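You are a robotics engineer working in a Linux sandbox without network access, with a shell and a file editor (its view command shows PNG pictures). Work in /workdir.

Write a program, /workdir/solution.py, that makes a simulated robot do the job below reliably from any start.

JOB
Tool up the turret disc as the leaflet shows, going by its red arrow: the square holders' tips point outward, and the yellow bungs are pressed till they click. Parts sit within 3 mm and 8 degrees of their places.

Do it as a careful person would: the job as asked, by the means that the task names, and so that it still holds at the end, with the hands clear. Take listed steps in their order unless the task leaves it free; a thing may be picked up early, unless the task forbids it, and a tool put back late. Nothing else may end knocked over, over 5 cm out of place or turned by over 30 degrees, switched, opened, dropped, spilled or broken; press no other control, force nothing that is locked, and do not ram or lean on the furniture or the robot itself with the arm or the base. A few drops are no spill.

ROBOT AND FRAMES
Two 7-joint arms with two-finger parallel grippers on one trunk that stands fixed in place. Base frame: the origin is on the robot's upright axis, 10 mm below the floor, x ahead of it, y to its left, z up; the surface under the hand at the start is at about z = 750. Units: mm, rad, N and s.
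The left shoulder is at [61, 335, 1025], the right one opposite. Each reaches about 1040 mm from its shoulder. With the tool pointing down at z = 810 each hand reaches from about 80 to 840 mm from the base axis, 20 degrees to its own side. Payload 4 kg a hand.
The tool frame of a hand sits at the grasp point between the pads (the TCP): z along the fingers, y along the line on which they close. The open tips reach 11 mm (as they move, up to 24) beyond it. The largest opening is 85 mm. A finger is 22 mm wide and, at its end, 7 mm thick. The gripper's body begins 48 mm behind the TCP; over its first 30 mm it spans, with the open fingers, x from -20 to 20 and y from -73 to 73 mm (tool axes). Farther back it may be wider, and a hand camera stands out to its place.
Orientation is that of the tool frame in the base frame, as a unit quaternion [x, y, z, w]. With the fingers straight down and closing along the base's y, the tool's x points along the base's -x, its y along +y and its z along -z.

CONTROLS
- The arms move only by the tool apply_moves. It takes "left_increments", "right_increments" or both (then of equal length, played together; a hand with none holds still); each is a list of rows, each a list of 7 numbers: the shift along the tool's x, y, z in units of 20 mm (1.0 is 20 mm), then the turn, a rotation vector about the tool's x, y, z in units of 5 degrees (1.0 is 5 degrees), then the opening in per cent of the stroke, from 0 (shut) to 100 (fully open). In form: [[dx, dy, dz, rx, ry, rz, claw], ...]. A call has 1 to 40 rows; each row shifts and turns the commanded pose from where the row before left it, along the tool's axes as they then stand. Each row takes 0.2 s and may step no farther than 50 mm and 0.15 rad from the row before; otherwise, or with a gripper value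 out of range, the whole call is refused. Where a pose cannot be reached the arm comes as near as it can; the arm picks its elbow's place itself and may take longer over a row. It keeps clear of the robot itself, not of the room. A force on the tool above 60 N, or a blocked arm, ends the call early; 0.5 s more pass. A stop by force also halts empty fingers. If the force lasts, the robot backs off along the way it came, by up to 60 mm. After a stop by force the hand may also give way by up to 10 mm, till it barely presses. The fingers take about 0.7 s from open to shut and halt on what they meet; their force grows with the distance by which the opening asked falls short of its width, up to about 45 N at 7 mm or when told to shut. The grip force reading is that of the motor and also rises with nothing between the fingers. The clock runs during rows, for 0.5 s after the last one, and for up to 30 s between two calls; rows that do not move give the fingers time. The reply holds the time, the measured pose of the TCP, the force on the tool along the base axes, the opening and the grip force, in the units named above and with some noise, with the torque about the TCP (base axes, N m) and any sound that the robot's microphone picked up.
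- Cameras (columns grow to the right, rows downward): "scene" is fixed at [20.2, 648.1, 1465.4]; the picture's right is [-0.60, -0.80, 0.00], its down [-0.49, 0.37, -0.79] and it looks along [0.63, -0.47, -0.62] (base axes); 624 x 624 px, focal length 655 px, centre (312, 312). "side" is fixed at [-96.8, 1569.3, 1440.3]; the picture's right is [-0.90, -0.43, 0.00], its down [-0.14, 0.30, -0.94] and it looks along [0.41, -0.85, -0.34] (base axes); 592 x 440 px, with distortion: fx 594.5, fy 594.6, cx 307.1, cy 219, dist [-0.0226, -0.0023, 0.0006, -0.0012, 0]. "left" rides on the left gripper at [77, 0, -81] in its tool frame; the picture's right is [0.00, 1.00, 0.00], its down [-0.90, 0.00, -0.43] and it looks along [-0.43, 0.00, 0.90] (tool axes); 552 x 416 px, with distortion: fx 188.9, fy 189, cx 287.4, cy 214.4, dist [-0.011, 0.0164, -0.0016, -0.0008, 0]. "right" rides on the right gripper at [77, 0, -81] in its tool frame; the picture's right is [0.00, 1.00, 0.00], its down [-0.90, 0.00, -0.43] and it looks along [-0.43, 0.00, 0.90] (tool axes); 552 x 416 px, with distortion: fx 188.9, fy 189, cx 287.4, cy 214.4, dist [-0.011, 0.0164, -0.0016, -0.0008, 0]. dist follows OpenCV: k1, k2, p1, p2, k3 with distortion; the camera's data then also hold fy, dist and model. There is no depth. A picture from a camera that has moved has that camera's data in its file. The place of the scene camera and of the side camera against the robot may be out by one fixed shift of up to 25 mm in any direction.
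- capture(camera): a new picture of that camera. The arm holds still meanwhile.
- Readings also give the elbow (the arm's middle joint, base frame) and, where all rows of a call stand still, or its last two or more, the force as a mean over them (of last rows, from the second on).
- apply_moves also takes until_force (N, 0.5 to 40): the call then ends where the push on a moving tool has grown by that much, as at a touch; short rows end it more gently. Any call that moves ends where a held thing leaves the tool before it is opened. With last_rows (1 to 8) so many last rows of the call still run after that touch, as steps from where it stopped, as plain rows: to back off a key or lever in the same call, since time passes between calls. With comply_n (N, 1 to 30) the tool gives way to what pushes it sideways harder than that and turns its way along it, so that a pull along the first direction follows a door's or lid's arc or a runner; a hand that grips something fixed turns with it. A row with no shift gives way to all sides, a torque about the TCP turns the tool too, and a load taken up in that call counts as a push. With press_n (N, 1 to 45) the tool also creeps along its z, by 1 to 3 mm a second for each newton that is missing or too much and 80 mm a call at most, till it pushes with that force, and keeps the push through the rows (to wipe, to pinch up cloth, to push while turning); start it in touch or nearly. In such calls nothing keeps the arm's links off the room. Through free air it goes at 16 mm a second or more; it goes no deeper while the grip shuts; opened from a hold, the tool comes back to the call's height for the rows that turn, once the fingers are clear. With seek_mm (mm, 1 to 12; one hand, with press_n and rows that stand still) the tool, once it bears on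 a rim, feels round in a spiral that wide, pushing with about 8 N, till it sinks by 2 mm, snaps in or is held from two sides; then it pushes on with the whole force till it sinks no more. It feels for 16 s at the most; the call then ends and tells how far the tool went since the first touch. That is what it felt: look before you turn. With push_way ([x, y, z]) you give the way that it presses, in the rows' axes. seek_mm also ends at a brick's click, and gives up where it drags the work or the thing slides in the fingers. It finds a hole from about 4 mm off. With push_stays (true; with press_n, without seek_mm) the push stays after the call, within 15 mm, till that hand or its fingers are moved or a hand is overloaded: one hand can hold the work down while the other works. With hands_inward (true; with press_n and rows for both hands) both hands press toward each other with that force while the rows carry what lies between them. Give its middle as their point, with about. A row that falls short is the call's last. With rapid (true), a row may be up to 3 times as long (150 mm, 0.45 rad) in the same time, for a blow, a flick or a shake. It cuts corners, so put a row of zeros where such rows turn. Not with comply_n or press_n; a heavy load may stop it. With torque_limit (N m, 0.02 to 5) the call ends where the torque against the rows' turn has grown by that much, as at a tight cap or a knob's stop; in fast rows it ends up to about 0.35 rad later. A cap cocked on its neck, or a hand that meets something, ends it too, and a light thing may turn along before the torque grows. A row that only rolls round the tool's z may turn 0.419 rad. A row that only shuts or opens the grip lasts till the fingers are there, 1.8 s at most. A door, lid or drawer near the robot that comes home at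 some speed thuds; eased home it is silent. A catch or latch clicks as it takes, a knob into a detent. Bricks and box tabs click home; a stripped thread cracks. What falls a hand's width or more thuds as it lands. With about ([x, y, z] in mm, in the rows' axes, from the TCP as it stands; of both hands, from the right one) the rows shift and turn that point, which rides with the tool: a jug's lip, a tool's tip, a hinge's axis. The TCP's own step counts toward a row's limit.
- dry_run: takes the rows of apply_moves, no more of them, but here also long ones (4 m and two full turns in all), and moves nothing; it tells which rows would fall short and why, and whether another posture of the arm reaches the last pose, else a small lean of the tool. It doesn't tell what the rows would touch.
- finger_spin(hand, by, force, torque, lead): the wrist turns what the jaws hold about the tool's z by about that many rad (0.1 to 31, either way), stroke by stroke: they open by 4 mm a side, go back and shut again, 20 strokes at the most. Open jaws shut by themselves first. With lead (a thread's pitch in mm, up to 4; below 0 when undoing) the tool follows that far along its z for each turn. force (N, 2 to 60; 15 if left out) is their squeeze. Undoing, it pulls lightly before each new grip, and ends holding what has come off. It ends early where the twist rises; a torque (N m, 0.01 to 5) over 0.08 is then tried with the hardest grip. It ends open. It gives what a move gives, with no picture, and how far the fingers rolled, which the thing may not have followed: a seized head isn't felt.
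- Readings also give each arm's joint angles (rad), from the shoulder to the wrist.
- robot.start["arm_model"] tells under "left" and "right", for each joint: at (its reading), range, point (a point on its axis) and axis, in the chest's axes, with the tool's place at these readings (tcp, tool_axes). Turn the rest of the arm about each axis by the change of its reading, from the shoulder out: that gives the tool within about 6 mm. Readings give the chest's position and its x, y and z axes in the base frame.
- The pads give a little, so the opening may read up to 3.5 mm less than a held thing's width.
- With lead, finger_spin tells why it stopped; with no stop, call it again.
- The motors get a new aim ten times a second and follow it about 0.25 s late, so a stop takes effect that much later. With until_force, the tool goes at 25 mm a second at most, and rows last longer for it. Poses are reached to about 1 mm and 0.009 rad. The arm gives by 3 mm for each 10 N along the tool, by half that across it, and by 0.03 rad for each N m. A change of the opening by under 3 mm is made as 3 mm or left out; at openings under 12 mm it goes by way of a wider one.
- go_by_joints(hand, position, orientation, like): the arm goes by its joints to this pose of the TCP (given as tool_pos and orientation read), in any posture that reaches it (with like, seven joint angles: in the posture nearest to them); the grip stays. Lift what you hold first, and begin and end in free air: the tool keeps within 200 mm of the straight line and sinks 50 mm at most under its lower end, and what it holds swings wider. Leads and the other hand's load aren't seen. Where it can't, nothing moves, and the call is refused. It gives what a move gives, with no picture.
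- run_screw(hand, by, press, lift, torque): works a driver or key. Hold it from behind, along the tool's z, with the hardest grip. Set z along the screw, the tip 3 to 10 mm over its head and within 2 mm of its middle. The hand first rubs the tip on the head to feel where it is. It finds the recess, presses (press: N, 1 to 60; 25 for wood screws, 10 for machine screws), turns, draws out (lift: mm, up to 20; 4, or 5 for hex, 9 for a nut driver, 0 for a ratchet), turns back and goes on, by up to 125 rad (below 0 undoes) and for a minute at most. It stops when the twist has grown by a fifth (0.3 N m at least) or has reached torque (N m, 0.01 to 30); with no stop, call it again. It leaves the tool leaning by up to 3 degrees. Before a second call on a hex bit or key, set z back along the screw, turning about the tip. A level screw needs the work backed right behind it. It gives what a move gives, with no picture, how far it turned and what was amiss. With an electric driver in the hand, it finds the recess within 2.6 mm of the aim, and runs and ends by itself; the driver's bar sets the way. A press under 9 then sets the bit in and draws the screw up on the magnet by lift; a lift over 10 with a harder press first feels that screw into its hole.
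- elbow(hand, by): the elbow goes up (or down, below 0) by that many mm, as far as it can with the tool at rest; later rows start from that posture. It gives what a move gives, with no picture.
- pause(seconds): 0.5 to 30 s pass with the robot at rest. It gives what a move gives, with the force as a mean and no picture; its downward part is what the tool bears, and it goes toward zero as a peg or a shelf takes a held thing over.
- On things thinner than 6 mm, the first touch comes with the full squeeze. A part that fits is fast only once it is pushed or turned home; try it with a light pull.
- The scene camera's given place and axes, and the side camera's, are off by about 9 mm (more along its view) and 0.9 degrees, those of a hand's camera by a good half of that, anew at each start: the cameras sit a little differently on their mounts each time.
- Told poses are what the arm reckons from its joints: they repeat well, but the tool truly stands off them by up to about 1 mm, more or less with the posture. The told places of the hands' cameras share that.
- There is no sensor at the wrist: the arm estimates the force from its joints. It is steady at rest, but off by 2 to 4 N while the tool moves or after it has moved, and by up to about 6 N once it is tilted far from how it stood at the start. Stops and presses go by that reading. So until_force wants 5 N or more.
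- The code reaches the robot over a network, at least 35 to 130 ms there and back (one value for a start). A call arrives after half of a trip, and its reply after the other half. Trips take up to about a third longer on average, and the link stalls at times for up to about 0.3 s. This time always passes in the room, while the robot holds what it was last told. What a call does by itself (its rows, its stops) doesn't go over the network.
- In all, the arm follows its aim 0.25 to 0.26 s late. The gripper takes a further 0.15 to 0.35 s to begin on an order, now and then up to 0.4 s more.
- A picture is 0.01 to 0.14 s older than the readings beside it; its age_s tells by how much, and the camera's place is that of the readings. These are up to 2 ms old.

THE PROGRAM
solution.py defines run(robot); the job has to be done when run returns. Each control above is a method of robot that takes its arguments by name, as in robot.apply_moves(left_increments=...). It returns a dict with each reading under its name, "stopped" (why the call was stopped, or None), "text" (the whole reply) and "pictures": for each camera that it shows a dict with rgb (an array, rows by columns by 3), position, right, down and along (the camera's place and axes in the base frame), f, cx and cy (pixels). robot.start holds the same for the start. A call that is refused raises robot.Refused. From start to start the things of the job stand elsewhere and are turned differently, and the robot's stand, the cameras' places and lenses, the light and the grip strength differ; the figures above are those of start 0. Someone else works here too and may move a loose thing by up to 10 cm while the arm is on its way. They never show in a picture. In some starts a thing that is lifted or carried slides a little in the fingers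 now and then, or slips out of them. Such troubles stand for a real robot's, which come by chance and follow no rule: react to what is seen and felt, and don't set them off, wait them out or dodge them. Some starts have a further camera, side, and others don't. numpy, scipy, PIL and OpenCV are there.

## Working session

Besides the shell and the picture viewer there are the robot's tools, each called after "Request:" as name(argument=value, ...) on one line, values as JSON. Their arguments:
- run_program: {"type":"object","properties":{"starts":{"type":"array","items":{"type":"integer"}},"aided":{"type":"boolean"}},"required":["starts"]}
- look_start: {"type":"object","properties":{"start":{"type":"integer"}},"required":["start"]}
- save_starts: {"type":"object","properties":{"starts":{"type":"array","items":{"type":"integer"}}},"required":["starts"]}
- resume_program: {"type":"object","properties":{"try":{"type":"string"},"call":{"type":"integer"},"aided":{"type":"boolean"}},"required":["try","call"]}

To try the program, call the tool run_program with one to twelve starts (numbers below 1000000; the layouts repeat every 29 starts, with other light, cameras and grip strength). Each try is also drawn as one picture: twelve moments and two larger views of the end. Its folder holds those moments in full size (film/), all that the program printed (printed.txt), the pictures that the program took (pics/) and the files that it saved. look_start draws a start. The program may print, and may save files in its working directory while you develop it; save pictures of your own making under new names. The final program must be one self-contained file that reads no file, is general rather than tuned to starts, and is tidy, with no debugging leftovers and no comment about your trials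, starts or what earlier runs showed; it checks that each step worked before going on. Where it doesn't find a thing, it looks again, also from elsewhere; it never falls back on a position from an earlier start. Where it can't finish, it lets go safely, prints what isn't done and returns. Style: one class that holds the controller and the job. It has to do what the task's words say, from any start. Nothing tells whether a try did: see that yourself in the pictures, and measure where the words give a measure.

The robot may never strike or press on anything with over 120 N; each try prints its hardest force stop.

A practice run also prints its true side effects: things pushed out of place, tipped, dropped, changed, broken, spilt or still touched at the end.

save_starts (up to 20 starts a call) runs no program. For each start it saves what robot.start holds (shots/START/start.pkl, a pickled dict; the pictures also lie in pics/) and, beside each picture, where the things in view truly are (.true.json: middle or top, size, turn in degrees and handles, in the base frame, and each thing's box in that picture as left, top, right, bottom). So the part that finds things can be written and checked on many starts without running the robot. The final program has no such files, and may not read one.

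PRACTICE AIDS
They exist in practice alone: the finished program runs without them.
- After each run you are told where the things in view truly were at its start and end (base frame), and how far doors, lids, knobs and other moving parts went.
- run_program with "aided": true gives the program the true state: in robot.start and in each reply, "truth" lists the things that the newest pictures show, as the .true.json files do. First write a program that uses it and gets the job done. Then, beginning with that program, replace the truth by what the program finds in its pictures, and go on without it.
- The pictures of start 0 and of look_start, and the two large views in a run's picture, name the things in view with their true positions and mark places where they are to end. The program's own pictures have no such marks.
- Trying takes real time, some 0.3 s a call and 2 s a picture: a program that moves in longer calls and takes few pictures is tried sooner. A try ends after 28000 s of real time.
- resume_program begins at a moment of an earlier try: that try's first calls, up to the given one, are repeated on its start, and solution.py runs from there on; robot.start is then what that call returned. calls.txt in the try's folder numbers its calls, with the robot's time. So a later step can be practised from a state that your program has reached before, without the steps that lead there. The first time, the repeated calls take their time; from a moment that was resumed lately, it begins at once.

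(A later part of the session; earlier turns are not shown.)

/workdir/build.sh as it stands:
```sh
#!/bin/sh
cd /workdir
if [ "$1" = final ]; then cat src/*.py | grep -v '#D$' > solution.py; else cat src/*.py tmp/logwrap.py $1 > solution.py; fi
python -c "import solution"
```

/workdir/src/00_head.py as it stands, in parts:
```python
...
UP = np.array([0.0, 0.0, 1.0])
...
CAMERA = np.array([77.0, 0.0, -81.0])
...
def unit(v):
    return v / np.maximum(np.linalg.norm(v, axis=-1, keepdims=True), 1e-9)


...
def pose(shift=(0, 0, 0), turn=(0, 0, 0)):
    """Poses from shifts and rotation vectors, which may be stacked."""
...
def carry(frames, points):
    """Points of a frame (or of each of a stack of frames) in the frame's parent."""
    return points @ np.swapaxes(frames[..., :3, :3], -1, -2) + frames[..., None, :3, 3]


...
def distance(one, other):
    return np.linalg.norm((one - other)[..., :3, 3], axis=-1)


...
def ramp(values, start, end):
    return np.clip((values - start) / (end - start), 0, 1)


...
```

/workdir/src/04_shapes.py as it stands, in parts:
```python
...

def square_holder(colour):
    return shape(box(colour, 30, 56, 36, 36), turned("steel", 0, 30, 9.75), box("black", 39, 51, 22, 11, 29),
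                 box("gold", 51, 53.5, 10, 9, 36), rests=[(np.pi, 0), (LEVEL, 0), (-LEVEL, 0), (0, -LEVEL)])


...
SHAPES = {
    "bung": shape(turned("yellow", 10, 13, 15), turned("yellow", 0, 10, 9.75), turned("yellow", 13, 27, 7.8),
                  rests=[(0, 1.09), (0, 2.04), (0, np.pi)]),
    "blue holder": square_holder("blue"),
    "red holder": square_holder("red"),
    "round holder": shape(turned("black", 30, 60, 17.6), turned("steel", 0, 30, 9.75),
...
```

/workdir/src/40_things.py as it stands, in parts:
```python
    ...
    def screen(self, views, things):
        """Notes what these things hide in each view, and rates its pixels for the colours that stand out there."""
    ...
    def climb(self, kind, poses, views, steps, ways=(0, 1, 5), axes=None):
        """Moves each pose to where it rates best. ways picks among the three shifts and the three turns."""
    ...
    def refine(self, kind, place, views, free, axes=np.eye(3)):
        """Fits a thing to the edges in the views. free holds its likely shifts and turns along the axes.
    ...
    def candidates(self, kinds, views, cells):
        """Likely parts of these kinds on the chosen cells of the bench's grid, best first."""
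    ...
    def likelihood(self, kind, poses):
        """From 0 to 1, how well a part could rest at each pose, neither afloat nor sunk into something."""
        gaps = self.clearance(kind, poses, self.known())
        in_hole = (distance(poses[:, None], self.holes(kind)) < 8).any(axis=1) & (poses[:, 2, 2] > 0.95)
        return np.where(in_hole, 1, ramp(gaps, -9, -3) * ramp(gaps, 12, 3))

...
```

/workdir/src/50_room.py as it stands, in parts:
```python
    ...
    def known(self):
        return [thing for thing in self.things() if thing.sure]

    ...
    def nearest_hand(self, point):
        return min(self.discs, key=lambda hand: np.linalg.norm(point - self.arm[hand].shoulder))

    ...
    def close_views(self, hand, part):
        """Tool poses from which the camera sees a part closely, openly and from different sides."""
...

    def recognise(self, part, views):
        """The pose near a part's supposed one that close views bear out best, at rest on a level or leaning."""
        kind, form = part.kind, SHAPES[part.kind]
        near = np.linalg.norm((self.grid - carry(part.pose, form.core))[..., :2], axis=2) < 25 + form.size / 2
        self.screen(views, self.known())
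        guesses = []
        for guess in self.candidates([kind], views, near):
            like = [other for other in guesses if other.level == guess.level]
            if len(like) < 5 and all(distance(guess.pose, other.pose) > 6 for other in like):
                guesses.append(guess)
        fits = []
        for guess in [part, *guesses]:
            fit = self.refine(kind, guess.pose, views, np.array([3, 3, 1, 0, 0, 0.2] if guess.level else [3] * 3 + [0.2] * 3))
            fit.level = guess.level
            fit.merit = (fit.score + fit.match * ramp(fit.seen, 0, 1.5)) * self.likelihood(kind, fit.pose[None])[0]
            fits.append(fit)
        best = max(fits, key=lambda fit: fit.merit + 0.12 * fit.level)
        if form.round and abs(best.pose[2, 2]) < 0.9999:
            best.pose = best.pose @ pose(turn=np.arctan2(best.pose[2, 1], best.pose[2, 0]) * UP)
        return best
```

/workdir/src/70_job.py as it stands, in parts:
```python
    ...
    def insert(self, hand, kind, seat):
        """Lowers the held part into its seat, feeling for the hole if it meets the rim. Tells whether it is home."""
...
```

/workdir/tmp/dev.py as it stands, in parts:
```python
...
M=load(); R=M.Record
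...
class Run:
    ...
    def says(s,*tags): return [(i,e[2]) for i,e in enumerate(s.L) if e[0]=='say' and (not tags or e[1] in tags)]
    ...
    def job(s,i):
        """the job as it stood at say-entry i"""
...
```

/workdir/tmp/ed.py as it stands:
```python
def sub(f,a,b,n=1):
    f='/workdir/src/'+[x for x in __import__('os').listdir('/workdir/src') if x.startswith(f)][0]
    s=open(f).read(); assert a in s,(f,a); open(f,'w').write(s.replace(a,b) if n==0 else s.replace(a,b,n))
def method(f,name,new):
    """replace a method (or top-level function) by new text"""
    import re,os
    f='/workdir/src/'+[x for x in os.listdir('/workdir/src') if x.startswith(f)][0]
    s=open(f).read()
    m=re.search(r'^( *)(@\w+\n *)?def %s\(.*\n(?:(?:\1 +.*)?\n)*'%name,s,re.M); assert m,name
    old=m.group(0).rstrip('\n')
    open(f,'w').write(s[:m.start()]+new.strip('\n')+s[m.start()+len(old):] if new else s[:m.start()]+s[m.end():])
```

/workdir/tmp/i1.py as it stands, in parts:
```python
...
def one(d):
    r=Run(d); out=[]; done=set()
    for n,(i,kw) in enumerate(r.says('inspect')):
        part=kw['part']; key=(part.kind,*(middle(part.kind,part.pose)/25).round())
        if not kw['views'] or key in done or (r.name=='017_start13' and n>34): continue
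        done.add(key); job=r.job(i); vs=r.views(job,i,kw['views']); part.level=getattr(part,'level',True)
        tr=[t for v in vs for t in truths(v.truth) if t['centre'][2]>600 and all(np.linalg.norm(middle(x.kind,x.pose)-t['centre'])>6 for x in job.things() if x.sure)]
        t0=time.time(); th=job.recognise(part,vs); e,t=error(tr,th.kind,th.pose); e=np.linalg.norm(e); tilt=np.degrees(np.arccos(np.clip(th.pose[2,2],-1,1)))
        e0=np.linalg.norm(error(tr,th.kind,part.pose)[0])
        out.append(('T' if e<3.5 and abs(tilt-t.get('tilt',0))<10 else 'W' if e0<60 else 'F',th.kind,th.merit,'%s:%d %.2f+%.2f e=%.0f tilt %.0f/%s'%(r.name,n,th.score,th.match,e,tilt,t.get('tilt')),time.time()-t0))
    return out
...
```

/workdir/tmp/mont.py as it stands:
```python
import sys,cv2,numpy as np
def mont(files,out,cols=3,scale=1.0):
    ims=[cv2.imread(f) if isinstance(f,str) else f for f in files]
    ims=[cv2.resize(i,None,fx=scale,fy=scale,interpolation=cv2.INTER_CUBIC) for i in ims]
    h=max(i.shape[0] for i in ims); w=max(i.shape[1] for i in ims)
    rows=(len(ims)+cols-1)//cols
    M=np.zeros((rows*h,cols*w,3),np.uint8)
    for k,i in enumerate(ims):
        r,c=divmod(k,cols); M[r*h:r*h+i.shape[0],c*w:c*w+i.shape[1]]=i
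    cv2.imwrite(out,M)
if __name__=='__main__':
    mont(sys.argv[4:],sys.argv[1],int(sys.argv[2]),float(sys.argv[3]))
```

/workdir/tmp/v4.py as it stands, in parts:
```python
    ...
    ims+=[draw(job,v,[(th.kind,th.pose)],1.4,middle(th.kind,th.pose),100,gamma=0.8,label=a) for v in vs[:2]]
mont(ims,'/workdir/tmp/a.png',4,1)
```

```bash
cd /workdir && cat > /tmp/e.py <<'EOF'
import sys; sys.path.insert(0,'/workdir/tmp')
from ed import *
method('50','recognise','''
    def recognise(self, part, views):
        """The pose near a part's supposed one that close views bear out best, at rest on a level or leaning."""
        kind, form = part.kind, SHAPES[part.kind]

        def judged(place, level):
            fit = self.refine(kind, place, views, np.array([3, 3, 1, 0, 0, 0.2] if level else [3, 3, 3, 0.2, 0.2, 0.2]))
            fit.merit = (fit.score + fit.match * ramp(fit.seen, 0, 1.5)) * self.likelihood(kind, fit.pose[None])[0]
            fit.level, fit.rank = level, fit.merit + 0.12 * level
            return fit

        near = np.linalg.norm((self.grid - carry(part.pose, form.core))[..., :2], axis=2) < 25 + form.size / 2
        self.screen(views, self.known())
        guesses = []
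        for guess in self.candidates([kind], views, near):
            like = [other for other in guesses if other.level == guess.level]
            if len(like) < 5 and all(distance(guess.pose, other.pose) > 6 for other in like):
                guesses.append(guess)
        best = max((judged(guess.pose, guess.level) for guess in (part, *guesses)), key=lambda fit: fit.rank)
        middle, axis = centre(best), UP if best.level else best.pose[:3, 1]
        reversed_ = pose(middle, np.pi * axis) @ pose(-middle) @ best.pose
        best = max(best, judged(self.climb(kind, reversed_[None], views, (3, 2, 1))[0], best.level),
                   key=lambda fit: fit.rank)
        if form.round and abs(best.pose[2, 2]) < 0.9999:
            best.pose = best.pose @ pose(turn=np.arctan2(best.pose[2, 1], best.pose[2, 0]) * UP)
        return best
''')
s=open('/workdir/src/04_shapes.py').read()
s=s.replace('''def square_holder(colour):''','''def centre(thing):
    return carry(thing.pose, SHAPES[thing.kind].height / 2 * UP)[0]


def square_holder(colour):''')
open('/workdir/src/04_shapes.py','w').write(s)
EOF
python /tmp/e.py && ./build.sh && cat tmp/i1.py && time python tmp/i1.py '017_*' 2>&1 | tail -70
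```

```text
# re-run recorded inspections
import os; os.environ['OMP_NUM_THREADS']=os.environ['OPENBLAS_NUM_THREADS']='1'
from dev import *
from multiprocessing import Pool
cv2.setNumThreads(1)
def one(d):
    r=Run(d); out=[]; done=set()
    for n,(i,kw) in enumerate(r.says('inspect')):
        part=kw['part']; key=(part.kind,*(middle(part.kind,part.pose)/25).round())
        if not kw['views'] or key in done or (r.name=='017_start13' and n>34): continue
        done.add(key); job=r.job(i); vs=r.views(job,i,kw['views']); part.level=getattr(part,'level',True)
        tr=[t for v in vs for t in truths(v.truth) if t['centre'][2]>600 and all(np.linalg.norm(middle(x.kind,x.pose)-t['centre'])>6 for x in job.things() if x.sure)]
        t0=time.time(); th=job.recognise(part,vs); e,t=error(tr,th.kind,th.pose); e=np.linalg.norm(e); tilt=np.degrees(np.arccos(np.clip(th.pose[2,2],-1,1)))
        e0=np.linalg.norm(error(tr,th.kind,part.pose)[0])
        out.append(('T' if e<3.5 and abs(tilt-t.get('tilt',0))<10 else 'W' if e0<60 else 'F',th.kind,th.merit,'%s:%d %.2f+%.2f e=%.0f tilt %.0f/%s'%(r.name,n,th.score,th.match,e,tilt,t.get('tilt')),time.time()-t0))
    return out
if __name__=='__main__':
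    ds=[d for a in sys.argv[1:] for d in sorted(glob.glob('/workdir/runs/'+a))]
    O=[o for x in Pool(2).map(one,ds,1) for o in x]; print('time',np.mean([o[4] for o in O]))
    for k in sorted({o[1] for o in O}): print(k,'T',np.sort([o[2] for o in O if o[:2]==('T',k)]),'F',np.sort([o[2] for o in O if o[:2]==('F',k)])[-6:])
    for o in O:
        if o[0]=='W' or (o[0]=='T' and o[2]<0.85) or (o[0]=='F' and o[2]>0.65): print(o[0],o[1],'%.2f'%o[2],o[3])
time 2.1396200320659537
blue holder T [1.22 1.24 1.25 1.26 1.28 1.29 1.3  1.3  1.32 1.36 1.39 1.52] F [0.61]
bung T [1.42 1.44 1.46 1.48 1.49 1.63 1.64 1.71 1.75 1.8  1.82] F [0. 0.]
countersink T [0.9  0.95 1.35 1.4 ] F [0.26 0.28 0.31 0.35 0.49 0.5 ]
drill T [1.31 1.52 1.56 1.57 1.58 1.58 1.59] F [0.32]
reamer T [1.16 1.69] F [0.69]
red holder T [1.27 1.49] F []
round holder T [0.9  1.17 1.22 1.3  1.31 1.38] F [0.18 0.18 0.26 0.26 1.1  1.44]
sleeve T [1.22 1.24 1.47] F [0.1  0.2  0.2  1.59]
W bung 1.44 017_start13:0 0.79+0.65 e=2 tilt 29/150
F sleeve 1.59 017_start13:28 0.87+0.72 e=nan tilt 180/None
W drill 1.13 017_start16:6 0.66+0.47 e=4 tilt 90/90
F reamer 0.69 017_start16:19 0.53+0.46 e=271 tilt 17/0
F round holder 1.10 017_start17:9 0.40+0.70 e=nan tilt 180/None
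W bung 1.55 017_start20:0 0.95+0.60 e=2 tilt 180/0
W bung 1.55 017_start20:1 0.96+0.59 e=2 tilt 180/0
F round holder 1.44 017_start20:12 0.61+0.83 e=nan tilt 180/None
real	1m30.209s
user	2m46.132s
sys	0m6.198s
```

Request:
run_program(starts=[8,11,14,15,18,19,21,22], aided=true)

```text
start 8: the program crashed; ended at 228 s after 111 calls; force stops 0; side effects: none; picture: runs/018_start8/film.png
truly, at the start (base frame, mm): roughing holder middle [635.0, 311.0, 763.0], turned 94.0 degrees; finishing holder middle [573.0, 101.0, 771.0], turned 148.0 degrees; round holder middle [778.0, 246.0, 764.0], turned 63.0 degrees; reducing sleeve middle [777.0, -137.0, 751.0], turned -155.0 degrees; coated drill middle [620.0, -343.0, 789.0], turned -114.0 degrees; round holder middle [710.0, 113.0, 764.0], turned -147.0 degrees; reducing sleeve middle [546.0, -266.0, 751.0], turned -163.0 degrees; countersink middle [511.0, -125.0, 771.0], turned 166.0 degrees; round holder middle [815.0, -52.0, 772.0], turned -88.0 degrees; reducing sleeve middle [696.0, -292.0, 751.0], turned 0.0 degrees; reamer middle [576.0, -444.0, 794.0], turned -114.0 degrees; station bung middle [493.0, -206.0, 748.0], turned -1.0 degrees; station bung middle [623.0, -238.0, 748.0], turned 127.0 degrees; station bung middle [446.0, -338.0, 748.0], turned 147.0 degrees; drill block middle [598.0, -393.0, 749.0], turned -114.0 degrees; short nylon block middle [601.0, 125.0, 753.0], turned -122.0 degrees
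truly, at the end (base frame, mm): roughing holder middle [635.0, 311.0, 763.0], turned 94.0 degrees; finishing holder middle [573.0, 101.0, 771.0], turned 148.0 degrees; round holder middle [778.0, 246.0, 764.0], turned 63.0 degrees; reducing sleeve middle [777.0, -137.0, 751.0], turned -155.0 degrees; coated drill middle [620.0, -343.0, 789.0], turned -114.0 degrees; round holder middle [710.0, 113.0, 764.0], turned -147.0 degrees; reducing sleeve middle [546.0, -266.0, 751.0], turned -163.0 degrees; countersink middle [511.0, -125.0, 771.0], turned 166.0 degrees; round holder middle [815.0, -52.0, 772.0], turned -88.0 degrees; reducing sleeve middle [696.0, -292.0, 751.0], turned 0.0 degrees; reamer middle [576.0, -444.0, 794.0], turned -114.0 degrees; station bung middle [643.0, -168.0, 804.0], turned 59.0 degrees; station bung middle [654.0, -216.0, 747.0], turned 124.0 degrees; station bung middle [446.0, -338.0, 748.0], turned 147.0 degrees; short nylon block middle [601.0, 125.0, 753.0], turned -122.0 degrees; long nylon block middle [812.0, 18.0, 753.0], turned -88.0 degrees
!lost t=190 c83 kind=bung width=0.000 z=66.35
Traceback (most recent call last):
  File "solution.py", line 1537, in run
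    TurretJob(robot).work()  #D
    ~~~~~~~~~~~~~~~~~~~~~^^
  File "solution.py", line 1528, in work
    self.do_step(kind, station)
    ~~~~~~~~~~~~^^^^^^^^^^^^^^^
  File "solution.py", line 1505, in do_step
    moves = [self.next_move(part, station) for part in self.sure_parts(kind)]
                                                       ~~~~~~~~~~~~~~~^^^^^^
  File "solution.py", line 1476, in sure_parts
    self.inspect(part)
    ~~~~~~~~~~~~^^^^^^
  File "solution.py", line 1168, in inspect
    views = [view for tool in self.close_views(hand, part) for view in self.look_from(hand, tool)]
                              ~~~~~~~~~~~~~~~~^^^^^^^^^^^^
  File "solution.py", line 1153, in close_views
    sights = carry(tools, CAMERA) - points
             ~~~~~~~~~~~~~~~~~~~~~^~~~~~~~
ValueError: operands could not be broadcast together with shapes (248,248,3) (8,3)

start 11: the program ran to its end; ended at 537 s after 244 calls; force stops 0; side effects: none; picture: runs/018_start11/film.png
truly, at the start (base frame, mm): roughing holder middle [102.0, 630.0, 768.0], turned -17.0 degrees; finishing holder middle [308.0, 507.0, 768.0], turned -60.0 degrees; round holder middle [182.0, 811.0, 769.0], turned 112.0 degrees; reducing sleeve middle [674.0, 425.0, 756.0], turned 96.0 degrees; coated drill middle [654.0, 314.0, 794.0], turned -30.0 degrees; round holder middle [318.0, 705.0, 777.0], turned -38.0 degrees; reducing sleeve middle [787.0, 382.0, 756.0], turned -166.0 degrees; countersink middle [493.0, 338.0, 776.0], turned -80.0 degrees; round holder middle [373.0, 662.0, 777.0], turned -38.0 degrees; reducing sleeve middle [633.0, 499.0, 756.0], turned 32.0 degrees; reamer middle [750.0, 259.0, 799.0], turned -30.0 degrees; station bung middle [598.0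, 413.0, 752.0], turned -12.0 degrees; station bung middle [537.0, 309.0, 752.0], turned -56.0 degrees; station bung middle [514.0, 209.0, 752.0], turned -48.0 degrees; turret leaflet middle [662.0, 738.0, 871.0], turned -38.0 degrees; long nylon block middle [318.0, 705.0, 758.0], turned -38.0 degrees
truly, at the end (base frame, mm): roughing holder middle [424.0, 448.0, 804.0], turned -133.0 degrees; finishing holder middle [549.0, 582.0, 804.0], turned 47.0 degrees; round holder middle [428.0, 570.0, 805.0], turned 84.0 degrees; reducing sleeve middle [566.0, 519.0, 828.0], turned 98.0 degrees; coated drill middle [489.0, 435.0, 859.0], turned 1.0 degrees; round holder middle [566.0, 518.0, 805.0], turned -124.0 degrees; reducing sleeve middle [428.0, 569.0, 828.0], turned -133.0 degrees; countersink middle [566.0, 519.0, 846.0], turned -70.0 degrees; round holder middle [489.0, 435.0, 805.0], turned -81.0 degrees; reducing sleeve middle [489.0, 435.0, 828.0], turned 31.0 degrees; reamer middle [427.0, 569.0, 864.0], turned 18.0 degrees; station bung middle [407.0, 512.0, 808.0], turned 18.0 degrees; station bung middle [483.0, 595.0, 809.0], turned 61.0 degrees; station bung middle [545.0, 461.0, 808.0], turned -81.0 degrees; long nylon block middle [318.0, 705.0, 758.0], turned -38.0 degrees; short nylon block middle [238.0, 615.0, 758.0], turned -43.0 degrees
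!seek t=449 c209 kind=drill off=3.1 2.1 35.7 clicked=False stop=
!seek t=459 c212 kind=drill off=-3.0 0.3 -0.4 clicked=False stop=: it sank and bears again, or is held from
!seek t=529 c239 kind=reamer off=-0.7 -0.5 -0.8 clicked=False stop=
!end t=537 c244 missing=[]

start 14: the program ran to its end; ended at 558 s after 259 calls; force stops 0; side effects: none; picture: runs/018_start14/film.png
truly, at the start (base frame, mm): roughing holder middle [533.0, 356.0, 763.0], turned -159.0 degrees; finishing holder middle [376.0, 329.0, 763.0], turned 123.0 degrees; round holder middle [615.0, 524.0, 772.0], turned -85.0 degrees; reducing sleeve middle [658.0, 306.0, 751.0], turned 11.0 degrees; coated drill middle [742.0, -28.0, 788.0], turned -69.0 degrees; round holder middle [621.0, 454.0, 772.0], turned -85.0 degrees; reducing sleeve middle [442.0, -3.0, 751.0], turned 158.0 degrees; countersink middle [848.0, -170.0, 771.0], turned 6.0 degrees; round holder middle [627.0, 384.0, 772.0], turned -85.0 degrees; reducing sleeve middle [652.0, -78.0, 751.0], turned 154.0 degrees; reamer middle [780.0, -131.0, 794.0], turned -69.0 degrees; station bung middle [575.0, 14.0, 747.0], turned 149.0 degrees; station bung middle [652.0, -205.0, 747.0], turned 179.0 degrees; station bung middle [599.0, -160.0, 747.0], turned -98.0 degrees; short nylon block middle [446.0, 385.0, 799.0], turned 75.0 degrees; long nylon block middle [621.0, 454.0, 753.0], turned -85.0 degrees
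truly, at the end (base frame, mm): roughing holder middle [508.0, 143.0, 799.0], turned -167.0 degrees; finishing holder middle [686.0, 186.0, 799.0], turned 15.0 degrees; round holder middle [665.0, 123.0, 800.0], turned -162.0 degrees; reducing sleeve middle [666.0, 122.0, 823.0], turned -41.0 degrees; coated drill middle [555.0, 96.0, 853.0], turned -76.0 degrees; round holder middle [555.0, 96.0, 800.0], turned -127.0 degrees; reducing sleeve middle [555.0, 97.0, 823.0], turned 164.0 degrees; countersink middle [666.0, 122.0, 841.0], turned 53.0 degrees; round holder middle [578.0, 242.0, 800.0], turned -99.0 degrees; reducing sleeve middle [578.0, 242.0, 823.0], turned 168.0 degrees; reamer middle [578.0, 242.0, 859.0], turned -34.0 degrees; station bung middle [616.0, 86.0, 804.0], turned 155.0 degrees; station bung middle [529.0, 206.0, 803.0], turned 166.0 degrees; station bung middle [639.0, 233.0, 803.0], turned -174.0 degrees; short nylon block middle [446.0, 385.0, 799.0], turned 75.0 degrees; long nylon block middle [621.0, 454.0, 753.0], turned -85.0 degrees
!end t=558 c259 missing=[]

start 15: the program crashed; ended at 385 s after 188 calls; force stops 0; side effects: none; picture: runs/018_start15/film.png
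truly, at the start (base frame, mm): roughing holder middle [617.0, -233.0, 767.0], turned -83.0 degrees; finishing holder middle [469.0, -372.0, 767.0], turned -2.0 degrees; round holder middle [746.0, -364.0, 768.0], turned 33.0 degrees; reducing sleeve middle [554.0, -666.0, 755.0], turned 52.0 degrees; coated drill middle [290.0, -710.0, 793.0], turned -138.0 degrees; round holder middle [677.0, -592.0, 776.0], turned -150.0 degrees; reducing sleeve middle [321.0, -630.0, 755.0], turned -106.0 degrees; countersink middle [355.0, -459.0, 775.0], turned 39.0 degrees; round holder middle [607.0, -480.0, 768.0], turned -161.0 degrees; reducing sleeve middle [418.0, -721.0, 755.0], turned -63.0 degrees; reamer middle [208.0, -784.0, 798.0], turned -138.0 degrees; station bung middle [211.0, -528.0, 752.0], turned -1.0 degrees; station bung middle [214.0, -628.0, 752.0], turned -122.0 degrees; station bung middle [119.0, -589.0, 752.0], turned 160.0 degrees; drill block middle [249.0, -747.0, 753.0], turned -138.0 degrees; turret leaflet middle [557.0, -896.0, 871.0], turned -151.0 degrees
truly, at the end (base frame, mm): roughing holder middle [397.0, -491.0, 803.0], turned 123.0 degrees; finishing holder middle [498.0, -644.0, 803.0], turned -56.0 degrees; round holder middle [514.0, -523.0, 804.0], turned 9.0 degrees; reducing sleeve middle [521.0, -732.0, 755.0], turned 50.0 degrees; coated drill middle [290.0, -710.0, 793.0], turned -138.0 degrees; round holder middle [432.0, -646.0, 804.0], turned -132.0 degrees; reducing sleeve middle [431.0, -646.0, 827.0], turned -170.0 degrees; countersink middle [355.0, -459.0, 775.0], turned 39.0 degrees; round holder middle [370.0, -551.0, 804.0], turned -123.0 degrees; reducing sleeve middle [370.0, -552.0, 827.0], turned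 -41.0 degrees; reamer middle [208.0, -784.0, 798.0], turned -138.0 degrees; station bung middle [526.0, -583.0, 808.0], turned 38.0 degrees; station bung middle [381.0, -611.0, 808.0], turned -99.0 degrees; station bung middle [464.0, -489.0, 808.0], turned -40.0 degrees; long nylon block middle [677.0, -592.0, 757.0], turned -150.0 degrees; turret leaflet middle [557.0, -896.0, 871.0], turned -151.0 degrees
Traceback (most recent call last):
  File "solution.py", line 1537, in run
    TurretJob(robot).work()  #D
    ~~~~~~~~~~~~~~~~~~~~~^^
  File "solution.py", line 1528, in work
    self.do_step(kind, station)
    ~~~~~~~~~~~~^^^^^^^^^^^^^^^
  File "solution.py", line 1505, in do_step
    moves = [self.next_move(part, station) for part in self.sure_parts(kind)]
                                                       ~~~~~~~~~~~~~~~^^^^^^
  File "solution.py", line 1476, in sure_parts
    self.inspect(part)
    ~~~~~~~~~~~~^^^^^^
  File "solution.py", line 1168, in inspect
    views = [view for tool in self.close_views(hand, part) for view in self.look_from(hand, tool)]
                              ~~~~~~~~~~~~~~~~^^^^^^^^^^^^
  File "solution.py", line 1153, in close_views
    sights = carry(tools, CAMERA) - points
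             ~~~~~~~~~~~~~~~~~~~~~^~~~~~~~
ValueError: operands could not be broadcast together with shapes (212,212,3) (9,3)

start 18: the program crashed; ended at 303 s after 145 calls; force stops 0; side effects: none; picture: runs/018_start18/film.png
truly, at the start (base frame, mm): roughing holder middle [632.0, 322.0, 769.0], turned -174.0 degrees; finishing holder middle [650.0, 145.0, 777.0], turned -179.0 degrees; round holder middle [643.0, 418.0, 770.0], turned -55.0 degrees; reducing sleeve middle [563.0, -154.0, 757.0], turned 67.0 degrees; coated drill middle [668.0, -194.0, 794.0], turned -93.0 degrees; round holder middle [766.0, 215.0, 770.0], turned 134.0 degrees; reducing sleeve middle [555.0, -23.0, 757.0], turned 39.0 degrees; countersink middle [758.0, -197.0, 777.0], turned 82.0 degrees; round holder middle [845.0, 184.0, 778.0], turned -122.0 degrees; reducing sleeve middle [480.0, -347.0, 757.0], turned 63.0 degrees; reamer middle [661.0, -304.0, 800.0], turned -93.0 degrees; station bung middle [450.0, -125.0, 753.0], turned 89.0 degrees; station bung middle [512.0, -108.0, 753.0], turned -59.0 degrees; station bung middle [543.0, -244.0, 753.0], turned 119.0 degrees; drill block middle [664.0, -249.0, 755.0], turned -93.0 degrees; short nylon block middle [661.0, 180.0, 759.0], turned -89.0 degrees
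truly, at the end (base frame, mm): roughing holder middle [632.0, 322.0, 769.0], turned -174.0 degrees; finishing holder middle [550.0, 199.0, 758.0], turned -158.0 degrees; round holder middle [643.0, 418.0, 770.0], turned -55.0 degrees; reducing sleeve middle [563.0, -154.0, 757.0], turned 67.0 degrees; coated drill middle [668.0, -194.0, 794.0], turned -93.0 degrees; round holder middle [766.0, 215.0, 770.0], turned 134.0 degrees; reducing sleeve middle [555.0, -23.0, 757.0], turned 39.0 degrees; countersink middle [758.0, -197.0, 777.0], turned 82.0 degrees; round holder middle [845.0, 184.0, 778.0], turned -122.0 degrees; reducing sleeve middle [480.0, -347.0, 757.0], turned 63.0 degrees; reamer middle [661.0, -304.0, 800.0], turned -93.0 degrees; station bung middle [646.0, 58.0, 810.0], turned 85.0 degrees; station bung middle [667.0, -89.0, 809.0], turned -7.0 degrees; station bung middle [756.0, 29.0, 809.0], turned 96.0 degrees; drill block middle [664.0, -249.0, 755.0], turned -93.0 degrees
!lost t=258 c117 kind=blue holder width=0.000 z=80.42
Traceback (most recent call last):
  File "solution.py", line 1537, in run
    TurretJob(robot).work()  #D
    ~~~~~~~~~~~~~~~~~~~~~^^
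  File "solution.py", line 1528, in work
    self.do_step(kind, station)
    ~~~~~~~~~~~~^^^^^^^^^^^^^^^
  File "solution.py", line 1505, in do_step
    moves = [self.next_move(part, station) for part in self.sure_parts(kind)]
                                                       ~~~~~~~~~~~~~~~^^^^^^
  File "solution.py", line 1476, in sure_parts
    self.inspect(part)
    ~~~~~~~~~~~~^^^^^^
  File "solution.py", line 1168, in inspect
    views = [view for tool in self.close_views(hand, part) for view in self.look_from(hand, tool)]
                              ~~~~~~~~~~~~~~~~^^^^^^^^^^^^
  File "solution.py", line 1153, in close_views
    sights = carry(tools, CAMERA) - points
             ~~~~~~~~~~~~~~~~~~~~~^~~~~~~~
ValueError: operands could not be broadcast together with shapes (248,248,3) (9,3)

start 19: the program ran to its end; ended at 573 s after 260 calls; force stops 0; side effects: none; picture: runs/018_start19/film.png
truly, at the start (base frame, mm): roughing holder middle [443.0, 352.0, 764.0], turned -171.0 degrees; finishing holder middle [442.0, 202.0, 764.0], turned -125.0 degrees; round holder middle [641.0, 298.0, 765.0], turned 4.0 degrees; reducing sleeve middle [476.0, -201.0, 752.0], turned 51.0 degrees; coated drill middle [696.0, -174.0, 790.0], turned -88.0 degrees; round holder middle [744.0, 328.0, 773.0], turned -74.0 degrees; reducing sleeve middle [793.0, 48.0, 752.0], turned 59.0 degrees; countersink middle [710.0, -370.0, 772.0], turned 142.0 degrees; round holder middle [609.0, 197.0, 765.0], turned -178.0 degrees; reducing sleeve middle [619.0, -276.0, 752.0], turned -114.0 degrees; reamer middle [699.0, -284.0, 795.0], turned -88.0 degrees; station bung middle [535.0, -174.0, 749.0], turned -88.0 degrees; station bung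 middle [453.0, -53.0, 749.0], turned 92.0 degrees; station bung middle [545.0, -350.0, 749.0], turned -121.0 degrees; short nylon block middle [541.0, 278.0, 754.0], turned -92.0 degrees; drill block middle [698.0, -229.0, 750.0], turned -88.0 degrees
truly, at the end (base frame, mm): roughing holder middle [537.0, 28.0, 800.0], turned 178.0 degrees; finishing holder middle [720.0, 22.0, 800.0], turned -2.0 degrees; round holder middle [683.0, -33.0, 801.0], turned -60.0 degrees; reducing sleeve middle [570.0, -29.0, 824.0], turned 64.0 degrees; coated drill middle [570.0, -29.0, 855.0], turned -73.0 degrees; round holder middle [631.0, 105.0, 801.0], turned -97.0 degrees; reducing sleeve middle [631.0, 105.0, 824.0], turned 31.0 degrees; countersink middle [683.0, -34.0, 842.0], turned 167.0 degrees; round holder middle [570.0, -30.0, 801.0], turned 152.0 degrees; reducing sleeve middle [683.0, -34.0, 824.0], turned -97.0 degrees; reamer middle [631.0, 106.0, 860.0], turned -56.0 degrees; station bung middle [687.0, 80.0, 805.0], turned -62.0 degrees; station bung middle [626.0, -55.0, 805.0], turned 100.0 degrees; station bung middle [574.0, 83.0, 805.0], turned -77.0 degrees; short nylon block middle [541.0, 278.0, 754.0], turned -92.0 degrees
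!end t=572 c260 missing=[]

start 21: the program crashed; ended at 337 s after 155 calls; force stops 0; side effects: none; picture: runs/018_start21/film.png
truly, at the start (base frame, mm): roughing holder middle [586.0, 162.0, 772.0], turned 176.0 degrees; finishing holder middle [534.0, 243.0, 764.0], turned 126.0 degrees; round holder middle [628.0, 251.0, 765.0], turned -94.0 degrees; reducing sleeve middle [547.0, -186.0, 752.0], turned -172.0 degrees; coated drill middle [697.0, -257.0, 790.0], turned -116.0 degrees; round holder middle [664.0, 178.0, 765.0], turned -89.0 degrees; reducing sleeve middle [610.0, -438.0, 752.0], turned -120.0 degrees; countersink middle [791.0, -261.0, 772.0], turned 174.0 degrees; round holder middle [784.0, 38.0, 765.0], turned -87.0 degrees; reducing sleeve middle [775.0, -193.0, 752.0], turned -7.0 degrees; reamer middle [649.0, -356.0, 795.0], turned -116.0 degrees; station bung middle [495.0, -231.0, 749.0], turned -73.0 degrees; station bung middle [557.0, -261.0, 749.0], turned -6.0 degrees; station bung middle [585.0, -520.0, 749.0], turned -117.0 degrees; drill block middle [673.0, -307.0, 750.0], turned -116.0 degrees; short nylon block middle [595.0, 126.0, 754.0], turned -94.0 degrees
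truly, at the end (base frame, mm): roughing holder middle [588.0, 157.0, 773.0], turned 177.0 degrees; finishing holder middle [541.0, 267.0, 750.0], turned 106.0 degrees; round holder middle [628.0, 251.0, 765.0], turned -94.0 degrees; reducing sleeve middle [547.0, -186.0, 752.0], turned -172.0 degrees; coated drill middle [697.0, -257.0, 790.0], turned -116.0 degrees; round holder middle [664.0, 178.0, 765.0], turned -89.0 degrees; reducing sleeve middle [610.0, -438.0, 752.0], turned -120.0 degrees; countersink middle [791.0, -261.0, 772.0], turned 174.0 degrees; round holder middle [784.0, 38.0, 765.0], turned -87.0 degrees; reducing sleeve middle [775.0, -193.0, 752.0], turned -7.0 degrees; reamer middle [649.0, -356.0, 795.0], turned -116.0 degrees; station bung middle [620.0, -14.0, 805.0], turned -133.0 degrees; station bung middle [682.0, -149.0, 806.0], turned 79.0 degrees; station bung middle [733.0, -10.0, 806.0], turned -56.0 degrees; drill block middle [673.0, -307.0, 750.0], turned -116.0 degrees
!top t=203 c85 kind=bung off=1.4 0.8 0.0 clicked=True
!lost t=290 c127 kind=blue holder width=0.000 z=78.10
Traceback (most recent call last):
  File "solution.py", line 1537, in run
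    TurretJob(robot).work()  #D
    ~~~~~~~~~~~~~~~~~~~~~^^
  File "solution.py", line 1528, in work
    self.do_step(kind, station)
    ~~~~~~~~~~~~^^^^^^^^^^^^^^^
  File "solution.py", line 1505, in do_step
    moves = [self.next_move(part, station) for part in self.sure_parts(kind)]
                                                       ~~~~~~~~~~~~~~~^^^^^^
  File "solution.py", line 1476, in sure_parts
    self.inspect(part)
    ~~~~~~~~~~~~^^^^^^
  File "solution.py", line 1168, in inspect
    views = [view for tool in self.close_views(hand, part) for view in self.look_from(hand, tool)]
                              ~~~~~~~~~~~~~~~~^^^^^^^^^^^^
  File "solution.py", line 1153, in close_views
    sights = carry(tools, CAMERA) - points
             ~~~~~~~~~~~~~~~~~~~~~^~~~~~~~
ValueError: operands could not be broadcast together with shapes (329,329,3) (9,3)

start 22: the program crashed; ended at 126 s after 62 calls; force stops 0; side effects: none; picture: runs/018_start22/film.png
truly, at the start (base frame, mm): roughing holder middle [342.0, 462.0, 760.0], turned 148.0 degrees; finishing holder middle [396.0, 366.0, 760.0], turned 8.0 degrees; round holder middle [481.0, 709.0, 761.0], turned 180.0 degrees; reducing sleeve middle [419.0, 254.0, 748.0], turned 28.0 degrees; coated drill middle [610.0, 76.0, 785.0], turned -76.0 degrees; round holder middle [537.0, 521.0, 761.0], turned 86.0 degrees; reducing sleeve middle [813.0, 94.0, 748.0], turned 43.0 degrees; countersink middle [425.0, 139.0, 768.0], turned 62.0 degrees; round holder middle [623.0, 519.0, 769.0], turned -83.0 degrees; reducing sleeve middle [695.0, 218.0, 748.0], turned 59.0 degrees; reamer middle [636.0, -31.0, 791.0], turned -76.0 degrees; station bung middle [432.0, 20.0, 744.0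], turned -18.0 degrees; station bung middle [466.0, -62.0, 744.0], turned 110.0 degrees; station bung middle [537.0, -108.0, 744.0], turned -25.0 degrees; short nylon block middle [436.0, 499.0, 750.0], turned -77.0 degrees; long nylon block middle [615.0, 588.0, 750.0], turned -83.0 degrees
truly, at the end (base frame, mm): roughing holder middle [342.0, 462.0, 760.0], turned 148.0 degrees; finishing holder middle [396.0, 366.0, 760.0], turned 8.0 degrees; round holder middle [481.0, 709.0, 761.0], turned 180.0 degrees; reducing sleeve middle [419.0, 254.0, 748.0], turned 28.0 degrees; coated drill middle [610.0, 76.0, 785.0], turned -76.0 degrees; round holder middle [537.0, 521.0, 761.0], turned 86.0 degrees; reducing sleeve middle [813.0, 94.0, 748.0], turned 43.0 degrees; countersink middle [425.0, 139.0, 768.0], turned 62.0 degrees; round holder middle [623.0, 519.0, 769.0], turned -83.0 degrees; reducing sleeve middle [695.0, 218.0, 748.0], turned 59.0 degrees; reamer middle [636.0, -31.0, 791.0], turned -76.0 degrees; station bung middle [432.0, 20.0, 744.0], turned -18.0 degrees; station bung middle [466.0, -62.0, 744.0], turned 110.0 degrees; station bung middle [537.0, -108.0, 744.0], turned -25.0 degrees; drill block middle [623.0, 23.0, 746.0], turned -76.0 degrees; turret leaflet middle [854.0, 367.0, 863.0], turned -69.0 degrees
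Traceback (most recent call last):
  File "solution.py", line 1537, in run
    TurretJob(robot).work()  #D
    ~~~~~~~~~~~~~~~~~~~~~^^
  File "solution.py", line 1528, in work
    self.do_step(kind, station)
    ~~~~~~~~~~~~^^^^^^^^^^^^^^^
  File "solution.py", line 1505, in do_step
    moves = [self.next_move(part, station) for part in self.sure_parts(kind)]
                                                       ~~~~~~~~~~~~~~~^^^^^^
  File "solution.py", line 1476, in sure_parts
    self.inspect(part)
    ~~~~~~~~~~~~^^^^^^
  File "solution.py", line 1168, in inspect
    views = [view for tool in self.close_views(hand, part) for view in self.look_from(hand, tool)]
                              ~~~~~~~~~~~~~~~~^^^^^^^^^^^^
  File "solution.py", line 1153, in close_views
    sights = carry(tools, CAMERA) - points
             ~~~~~~~~~~~~~~~~~~~~~^~~~~~~~
ValueError: operands could not be broadcast together with shapes (192,192,3) (9,3)
```

```bash
cd /workdir && cat > /tmp/e.py <<'EOF'
import sys; sys.path.insert(0,'/workdir/tmp')
from ed import *
sub('50','carry(tools, CAMERA) - points','carry(tools, CAMERA[None]) - points')
EOF
python /tmp/e.py && ./build.sh && cat > tmp/c1.py <<'EOF'
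from dev import *
for d in sorted(glob.glob('/workdir/runs/018_*')):
    r=Run(d); S=r.says('survey'); i,kw=r.says()[-1]; job=r.job(i)
    for p in [p for p in job.loose if not p.sure]+job.doubts:
        hand=job.nearest_hand(p.pose[:3,3]); t=time.time(); T=job.close_views(hand,p)
        out=[]
        for tool in T:
            s=M.carry(tool,M.CAMERA)[0]-M.centre(p); out.append('%.0f/%.0f/%.0f'%(np.linalg.norm(s),np.degrees(np.arccos(M.unit(s)[2])),np.degrees(np.arctan2(s[1],s[0]))))
        print(r.name,p.kind,p.pose[:3,3].round(),'%.2f'%getattr(p,'score',-1),out,'%.1fs'%(time.time()-t))
EOF
python tmp/c1.py; tail -3 runs/018_start22/notes.txt;  tail -3 runs/018_start15/notes.txt; grep -B6 -A3 seek runs/018_start11/notes.txt
```

```text
018_start11 reamer [572. 868. 812.] 0.21 ['250/43/-111', '249/25/-133', '248/43/180', '248/60/180'] 0.1s
018_start11 countersink [296. 556. 739.] 0.17 ['165/26/179', '166/66/113', '165/49/45', '164/49/-68'] 0.1s
018_start11 reamer [575. 886. 739.] 0.17 ['212/26/-112', '211/42/-157', '170/41/159', '209/59/-179'] 0.0s
018_start11 countersink [552. 543. 870.] 0.17 ['165/49/90', '205/66/157', '165/8/-157', '205/66/-112'] 0.1s
018_start11 countersink [456. 507. 811.] 0.13 ['165/26/45', '205/49/-23', '206/49/-90', '165/43/158'] 0.1s
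018_start11 round holder [483. 431. 775.] 0.13 ['159/44/-68', '160/27/91', '202/45/157', '201/50/-136'] 0.1s
018_start11 reamer [519. 547. 813.] 0.13 ['170/64/135', '168/46/-68', '169/47/-136', '172/9/92'] 0.1s
018_start11 drill [563. 747. 741.] 0.11 ['156/46/177', '157/69/-66', '153/27/-41', '193/50/-113'] 0.1s
018_start14 reamer [ 774. -115.  764.] 0.58 ['170/47/180', '169/64/135', '172/2/-115', '167/64/-113'] 0.1s
018_start14 drill [825. 154. 734.] 0.21 ['155/28/109', '152/20/-135', '201/69/133', '153/51/-135'] 0.0s
018_start14 drill [ 608. -475.  737.] 0.21 ['153/27/41', '156/69/113', '162/53/-90', '159/52/-155'] 0.1s
018_start14 reamer [ 785. -150.  874.] 0.19 ['160/51/180', '158/3/-114', '160/45/135', '160/50/-135'] 0.0s
018_start14 countersink [635. 224. 806.] 0.16 ['165/8/43', '204/66/90', '255/66/-135', '206/49/-68'] 0.1s
018_start14 countersink [621. 196. 806.] 0.13 ['166/49/112', '165/31/-90', '165/49/-158', '165/9/46'] 0.1s
018_start14 countersink [627. 143. 806.] 0.13 ['166/49/45', '165/32/-45', '165/49/-112', '165/26/180'] 0.1s
018_start14 drill [ 476. -329.  734.] 0.13 ['153/28/90', '160/70/135', '157/52/-45', '158/52/-135'] 0.1s
018_start14 reamer [565. 253. 909.] 0.12 ['160/27/89', '164/68/68', '163/68/134', '159/44/-158'] 0.1s
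018_start14 round holder [706. 136. 812.] 0.10 ['165/25/130', '168/44/87', '166/14/-58', '201/65/-111'] 0.1s
018_start15 sleeve [ 553. -665.  738.] 0.66 ['165/26/112', '166/43/45', '165/25/-90', '164/43/-158'] 0.1s
018_start15 drill [ 418. -899.  744.] 0.25 ['158/52/43', '155/17/-4', '198/69/-156', '153/26/-177'] 0.1s
018_start15 drill [ 277. -731.  768.] 0.19 ['153/28/90', '160/70/-0', '157/52/-68', '157/52/-157'] 0.1s
018_start15 countersink [ 387. -608.  810.] 0.18 ['165/48/45', '165/26/-46', '206/66/-113', '166/49/-180'] 0.1s
018_start15 drill [ 311. -708.  768.] 0.16 ['153/28/91', '160/70/-0', '157/52/-68', '158/52/-135'] 0.1s
018_start15 reamer [ 459. -465.  914.] 0.15 ['161/51/135', '159/27/23', '162/68/-158', '160/50/-90'] 0.1s
018_start15 reamer [ 246. -769.  768.] 0.15 ['169/64/68', '170/47/-22', '169/47/-113', '170/47/135'] 0.1s
018_start15 countersink [ 434. -597.  857.] 0.14 ['165/9/44', '166/66/22', '165/66/90', '165/66/180'] 0.1s
018_start15 countersink [ 477. -543.  810.] 0.13 ['165/26/45', '165/49/-23', '166/49/-90', '166/49/-180'] 0.1s
018_start15 reamer [ 552. -566.  810.] 0.11 ['160/47/44', '167/32/-49', '172/67/-112', '167/32/-176'] 0.1s
018_start15 sleeve [ 348. -586.  838.] 0.11 ['166/32/90', '165/26/-44', '164/66/-113', '165/49/179'] 0.1s
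018_start18 blue holder [570. 178. 758.] 0.49 ['164/28/117', '160/43/48', '160/24/-48', '166/45/-138'] 0.1s
018_start19 reamer [ 701. -255.  766.] 0.39 ['169/64/112', '172/8/46', '167/64/-90', '169/47/-158'] 0.1s
018_start19 drill [ 881. -167.  739.] 0.23 ['154/51/156', '153/1/-141', '157/69/-111', '154/51/-134'] 0.0s
018_start19 drill [890.  81. 744.] 0.19 ['158/69/133', '153/2/118', '156/46/110', '153/51/180'] 0.0s
018_start19 countersink [539. 313. 774.] 0.16 ['165/49/112', '165/26/1', '164/66/-90', '165/49/-158'] 0.1s
018_start19 countersink [692. -70. 855.] 0.14 ['166/26/-180', '206/66/158', '165/14/-0', '166/66/-113'] 0.1s
018_start19 reamer [725.  22. 912.] 0.14 ['161/51/135', '161/51/90', '158/3/151', '160/50/-158'] 0.1s
018_start19 countersink [ 731. -253.  742.] 0.13 ['165/14/45', '165/49/-90', '165/14/-69', '166/26/-157'] 0.1s
018_start19 reamer [571. 117. 808.] 0.12 ['164/31/-5', '169/50/-155', '161/42/115', '166/10/-166'] 0.1s
018_start21 red holder [599. 155. 743.] 0.58 ['172/49/114', '168/7/10', '165/47/-93', '171/49/-160'] 0.1s
018_start21 blue holder [550. 244. 741.] 0.42 ['170/45/110', '166/26/6', '161/41/-137', '161/41/-65'] 0.1s
018_start22 sleeve [691. 219. 731.] 0.59 ['164/25/67', '166/43/-112', '165/26/-90', '165/9/-112'] 0.1s
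018_start22 reamer [850. 516. 818.] 0.20 ['250/43/-134', '249/26/-133', '248/25/-179', '248/43/134'] 0.1s
018_start22 countersink [674. 210. 731.] 0.19 ['165/14/23', '164/31/-45', '164/49/-90', '164/26/-135'] 0.1s
018_start22 drill [830. 263. 736.] 0.18 ['164/47/131', '197/2/158', '245/67/-137', '157/50/-162'] 0.0s
018_start22 countersink [605. 216. 800.] 0.16 ['165/26/112', '165/66/67', '166/32/-23', '166/49/-112'] 0.1s
018_start22 countersink [502. 258. 803.] 0.14 ['165/26/136', '165/66/90', '165/48/23', '165/49/-90'] 0.1s
018_start22 reamer [633. 190. 907.] 0.13 ['163/68/68', '158/9/47', '160/50/-90', '160/51/-158'] 0.1s
018_start22 reamer [488. 250. 907.] 0.13 ['159/27/1', '161/68/-90', '160/51/-158', '160/45/112'] 0.1s
018_start22 round holder [579. 405. 815.] 0.11 ['171/66/112', '170/49/47', '161/64/-67', '165/24/-139'] 0.1s
018_start8 bung [ 444. -338.  733.] 0.72 ['163/26/114', '252/49/-0', '203/49/-68', '204/49/-135'] 0.1s
018_start8 bung [ 652. -217.  733.] 0.67 ['163/27/158', '162/8/-24', '163/44/-68', '204/49/-135'] 0.1s
018_start8 bung [ 638. -170.  799.] 0.23 ['165/67/158', '162/8/46', '204/67/-68', '164/50/-135'] 0.1s
cal t=45 c18 hand=left n=7 offsets=-0.0 -1.4 0.4 1.5 0.4 1.5 -0.0 count=1242 miss=0.25
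cal t=86 c35 hand=right n=7 offsets=-0.0 -0.4 -1.4 3.2 -0.3 -0.7 -0.0 count=1275 miss=0.29
survey t=126 c62 views=13 fixed=5 loose=14 wanted=14
seated t=382 c186 kind=sleeve score=0.80 match=0.49 shift=-0.0 -0.0 0.2 home=True
plan t=382 c186 kind=sleeve station=7 hand=right cost=1.10 tilts=0.0 0.0 0.0 0.0
sight t=385 c188 kind=sleeve score=0.000 match=0.000 shift=0.0 0.0
sight t=416 c200 kind=drill score=0.55 match=0.66 shift=0.0 -0.2
grip t=422 c203 width=12.10 want=11.50
wide t=428 c206 kind=drill old=0.44 new=0.59
hold t=428 c206 kind=drill score=0.56 match=0.59 shift=6.7 0.6 turn=-0.098
taker t=428 c206 kind=sleeve score=0.61 match=0.66 shift=0.0 0.2
in t=432 c208 off=0.4 -0.0 36.3 clicked=False
!seek t=449 c209 kind=drill off=3.1 2.1 35.7 clicked=False stop=
in t=452 c211 off=0.0 -1.7 35.2 clicked=False
!seek t=459 c212 kind=drill off=-3.0 0.3 -0.4 clicked=False stop=: it sank and bears again, or is held from
seated t=464 c215 kind=drill score=0.37 match=0.60 shift=-0.0 0.1 -0.2 home=True
plan t=464 c215 kind=countersink station=4 hand=left cost=1.00 tilts=0.0 0.0 0.0 0.0
sight t=466 c217 kind=countersink score=0.64 match=0.55 shift=-0.0 0.0
--
plan t=489 c228 kind=reamer station=7 hand=left cost=0.38 tilts=0.0 0.0 7.5 7.5
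sight t=492 c230 kind=reamer score=0.000 match=0.45 shift=0.0 0.0
grip t=498 c233 width=15.50 want=15.20
hold t=506 c236 kind=reamer score=-0.064 match=0.50 shift=-0.0 -0.1 turn=0.000
taker t=506 c236 kind=sleeve score=0.65 match=0.68 shift=0.0 -0.0
in t=510 c238 off=0.7 0.4 35.4 clicked=False
!seek t=529 c239 kind=reamer off=-0.7 -0.5 -0.8 clicked=False stop=
seated t=534 c242 kind=reamer score=0.25 match=0.49 shift=-0.0 -0.0 -0.7 home=True
!end t=537 c244 missing=[]
```

```bash
cd /workdir && cat tmp/k1.py; time python tmp/k1.py '01[678]_*' 2>&1 | tail -60
```

```text
from dev import *
# drops: height, place and travel
for name in sys.argv[1:]:
  for d in sorted(glob.glob('/workdir/runs/'+name)):
    r=Run(d)
    for i,kw in r.says('!lost'):
        job=r.job(i); h=M.HANDS[job.parked=='left']; p=job.tool(h)[:3,3]; k=kw['kind']
        nx=[(j,s) for j,s in r.says('survey') if j>i]
        if not nx: continue
        tr=[t for c in [c for c in r.caps if i<c<nx[0][0]] for t in truths(r.L[c][2].get('truth'),k)]
        tr=[t for t in tr if all(np.linalg.norm(middle(k,x.pose)-t['centre'])>6 for x in job.things() if x.kind==k)]
        inj=any(j>i-3 and j<i for j,_ in r.says('inject'))
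        loc=M.carry(M.inverse(job.disc),p[None])[0]
        e=M.carry(M.inverse(job.disc),np.array([tr[0]['centre']]))[0] if tr else np.full(3,np.nan)
        print('%s %-6s %s z=%3.0f r=%3.0f -> %4.0f'%(r.name[9:],k[:6],'i' if inj else 'N',kw['z']-80*inj,np.linalg.norm(loc[:2]),np.linalg.norm((e-loc)[:2])),e.round(),tr[0].get('tilt') if tr else '')
8 round  N z= 97 r=126 ->   41 [-145.  -72.  -27.] 0
12 bung   i z=103 r= 81 ->    3 [ 55. -56.  12.] 2
12 bung   i z= 72 r= 80 ->    0 [ 56. -56.  12.] 0
12 round  i z=105 r=143 ->   62 [  12. -205.  -49.] 90
12 round  i z= 52 r=165 ->  100 [136. -56. -49.] 90
12 sleeve i z=108 r=120 ->   32 [128.  79. -54.] 81
12 reamer i z=108 r=144 ->   47 [-93. 121. -59.] 88
13 bung   i z= 97 r= 54 ->   59 [105.  40. -51.] 150
13 blue h i z= 88 r=202 ->   25 [ 175. -144.  -37.] 0
13 blue h i z= 86 r=202 ->   79 [ 136. -197.  -48.] 90
13 blue h i z= 21 r=373 ->   57 [110. 299. -48.] 90
13 red ho i z= 99 r= 91 ->  137 [ 131. -155.  -48.] 90
13 round  i z=101 r= 81 ->  215 [ 114.  265. -789.] 87
13 sleeve i z=132 r= 81 ->   11 [-61.  67.  10.] 97
13 sleeve N z=111 r=178 ->  nan [nan nan nan] 
13 sleeve i z=156 r=249 ->  213 [-61.  67.  10.] 97
13 sleeve N z= 44 r=343 ->  294 [-61.  67.  10.] 97
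13 sleeve i z=108 r=308 ->  240 [-61.  67.  10.] 97
13 sleeve i z= 26 r=283 ->  250 [-61.  67.  10.] 97
13 sleeve i z= 18 r=245 ->  218 [-61.  67.  10.] 97
13 sleeve i z= 70 r=252 ->  273 [-61.  67.  10.] 97
16 bung   i z=100 r= 28 ->   83 [24. 84. 14.] 115
16 blue h i z= 91 r=135 ->   35 [  99. -135.  -50.] 55
16 round  i z=107 r= 82 ->  126 [ 148. -139.  -47.] 90
16 drill  i z=144 r= 80 ->   43 [13. 57. 15.] 90
16 drill  N z= 92 r= 30 ->   34 [ 5. 63. 14.] 81
16 drill  i z=153 r= 56 ->  183 [-25. 216. -59.] 90
17 bung   i z= 47 r=242 ->  118 [178.  17. -54.] 117
17 bung   i z= 68 r=466 ->   89 [  93. -521.  -54.] 117
17 bung   i z= 90 r=124 ->   11 [  79. -107.  -54.] 115
17 blue h i z= 88 r=185 ->   82 [144. -80. -48.] 90
17 round  i z= 89 r=149 ->  nan [nan nan nan] 
17 round  i z= 37 r=540 ->  575 [ 766. -186. -747.] 77
17 counte i z=139 r=232 ->   29 [-173.  192.  -57.] 84
20 bung   i z= 99 r=325 ->  186 [ 44. 453. -52.] 0
20 round  i z=106 r=252 ->  nan [nan nan nan] 
20 drill  i z=143 r= 83 ->  114 [ 11. 163. -59.] 90
20 drill  i z= 25 r=309 ->   21 [141. 261. -59.] 90
20 drill  i z=107 r=114 ->   89 [137.  37. -59.] 90
8 blue h i z= 96 r= 79 ->   64 [  -6. -134.  -47.] 90
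8 blue h i z= 94 r= 79 ->  105 [110. -97. -35.] 90
8 drill  i z=142 r= 79 ->  159 [120. 201. -59.] 90
8 counte i z=184 r=120 ->  371 [-126.  371. -795.] 84
18 blue h N z= 80 r=115 ->  157 [ 185. -171.  -48.] 90
21 blue h N z= 78 r=266 ->   98 [ 125. -340.  -51.] 55
8 bung   N z= 66 r=148 ->   36 [-21. 123. -52.] 117
real	0m2.201s
user	0m2.287s
sys	0m0.101s
```

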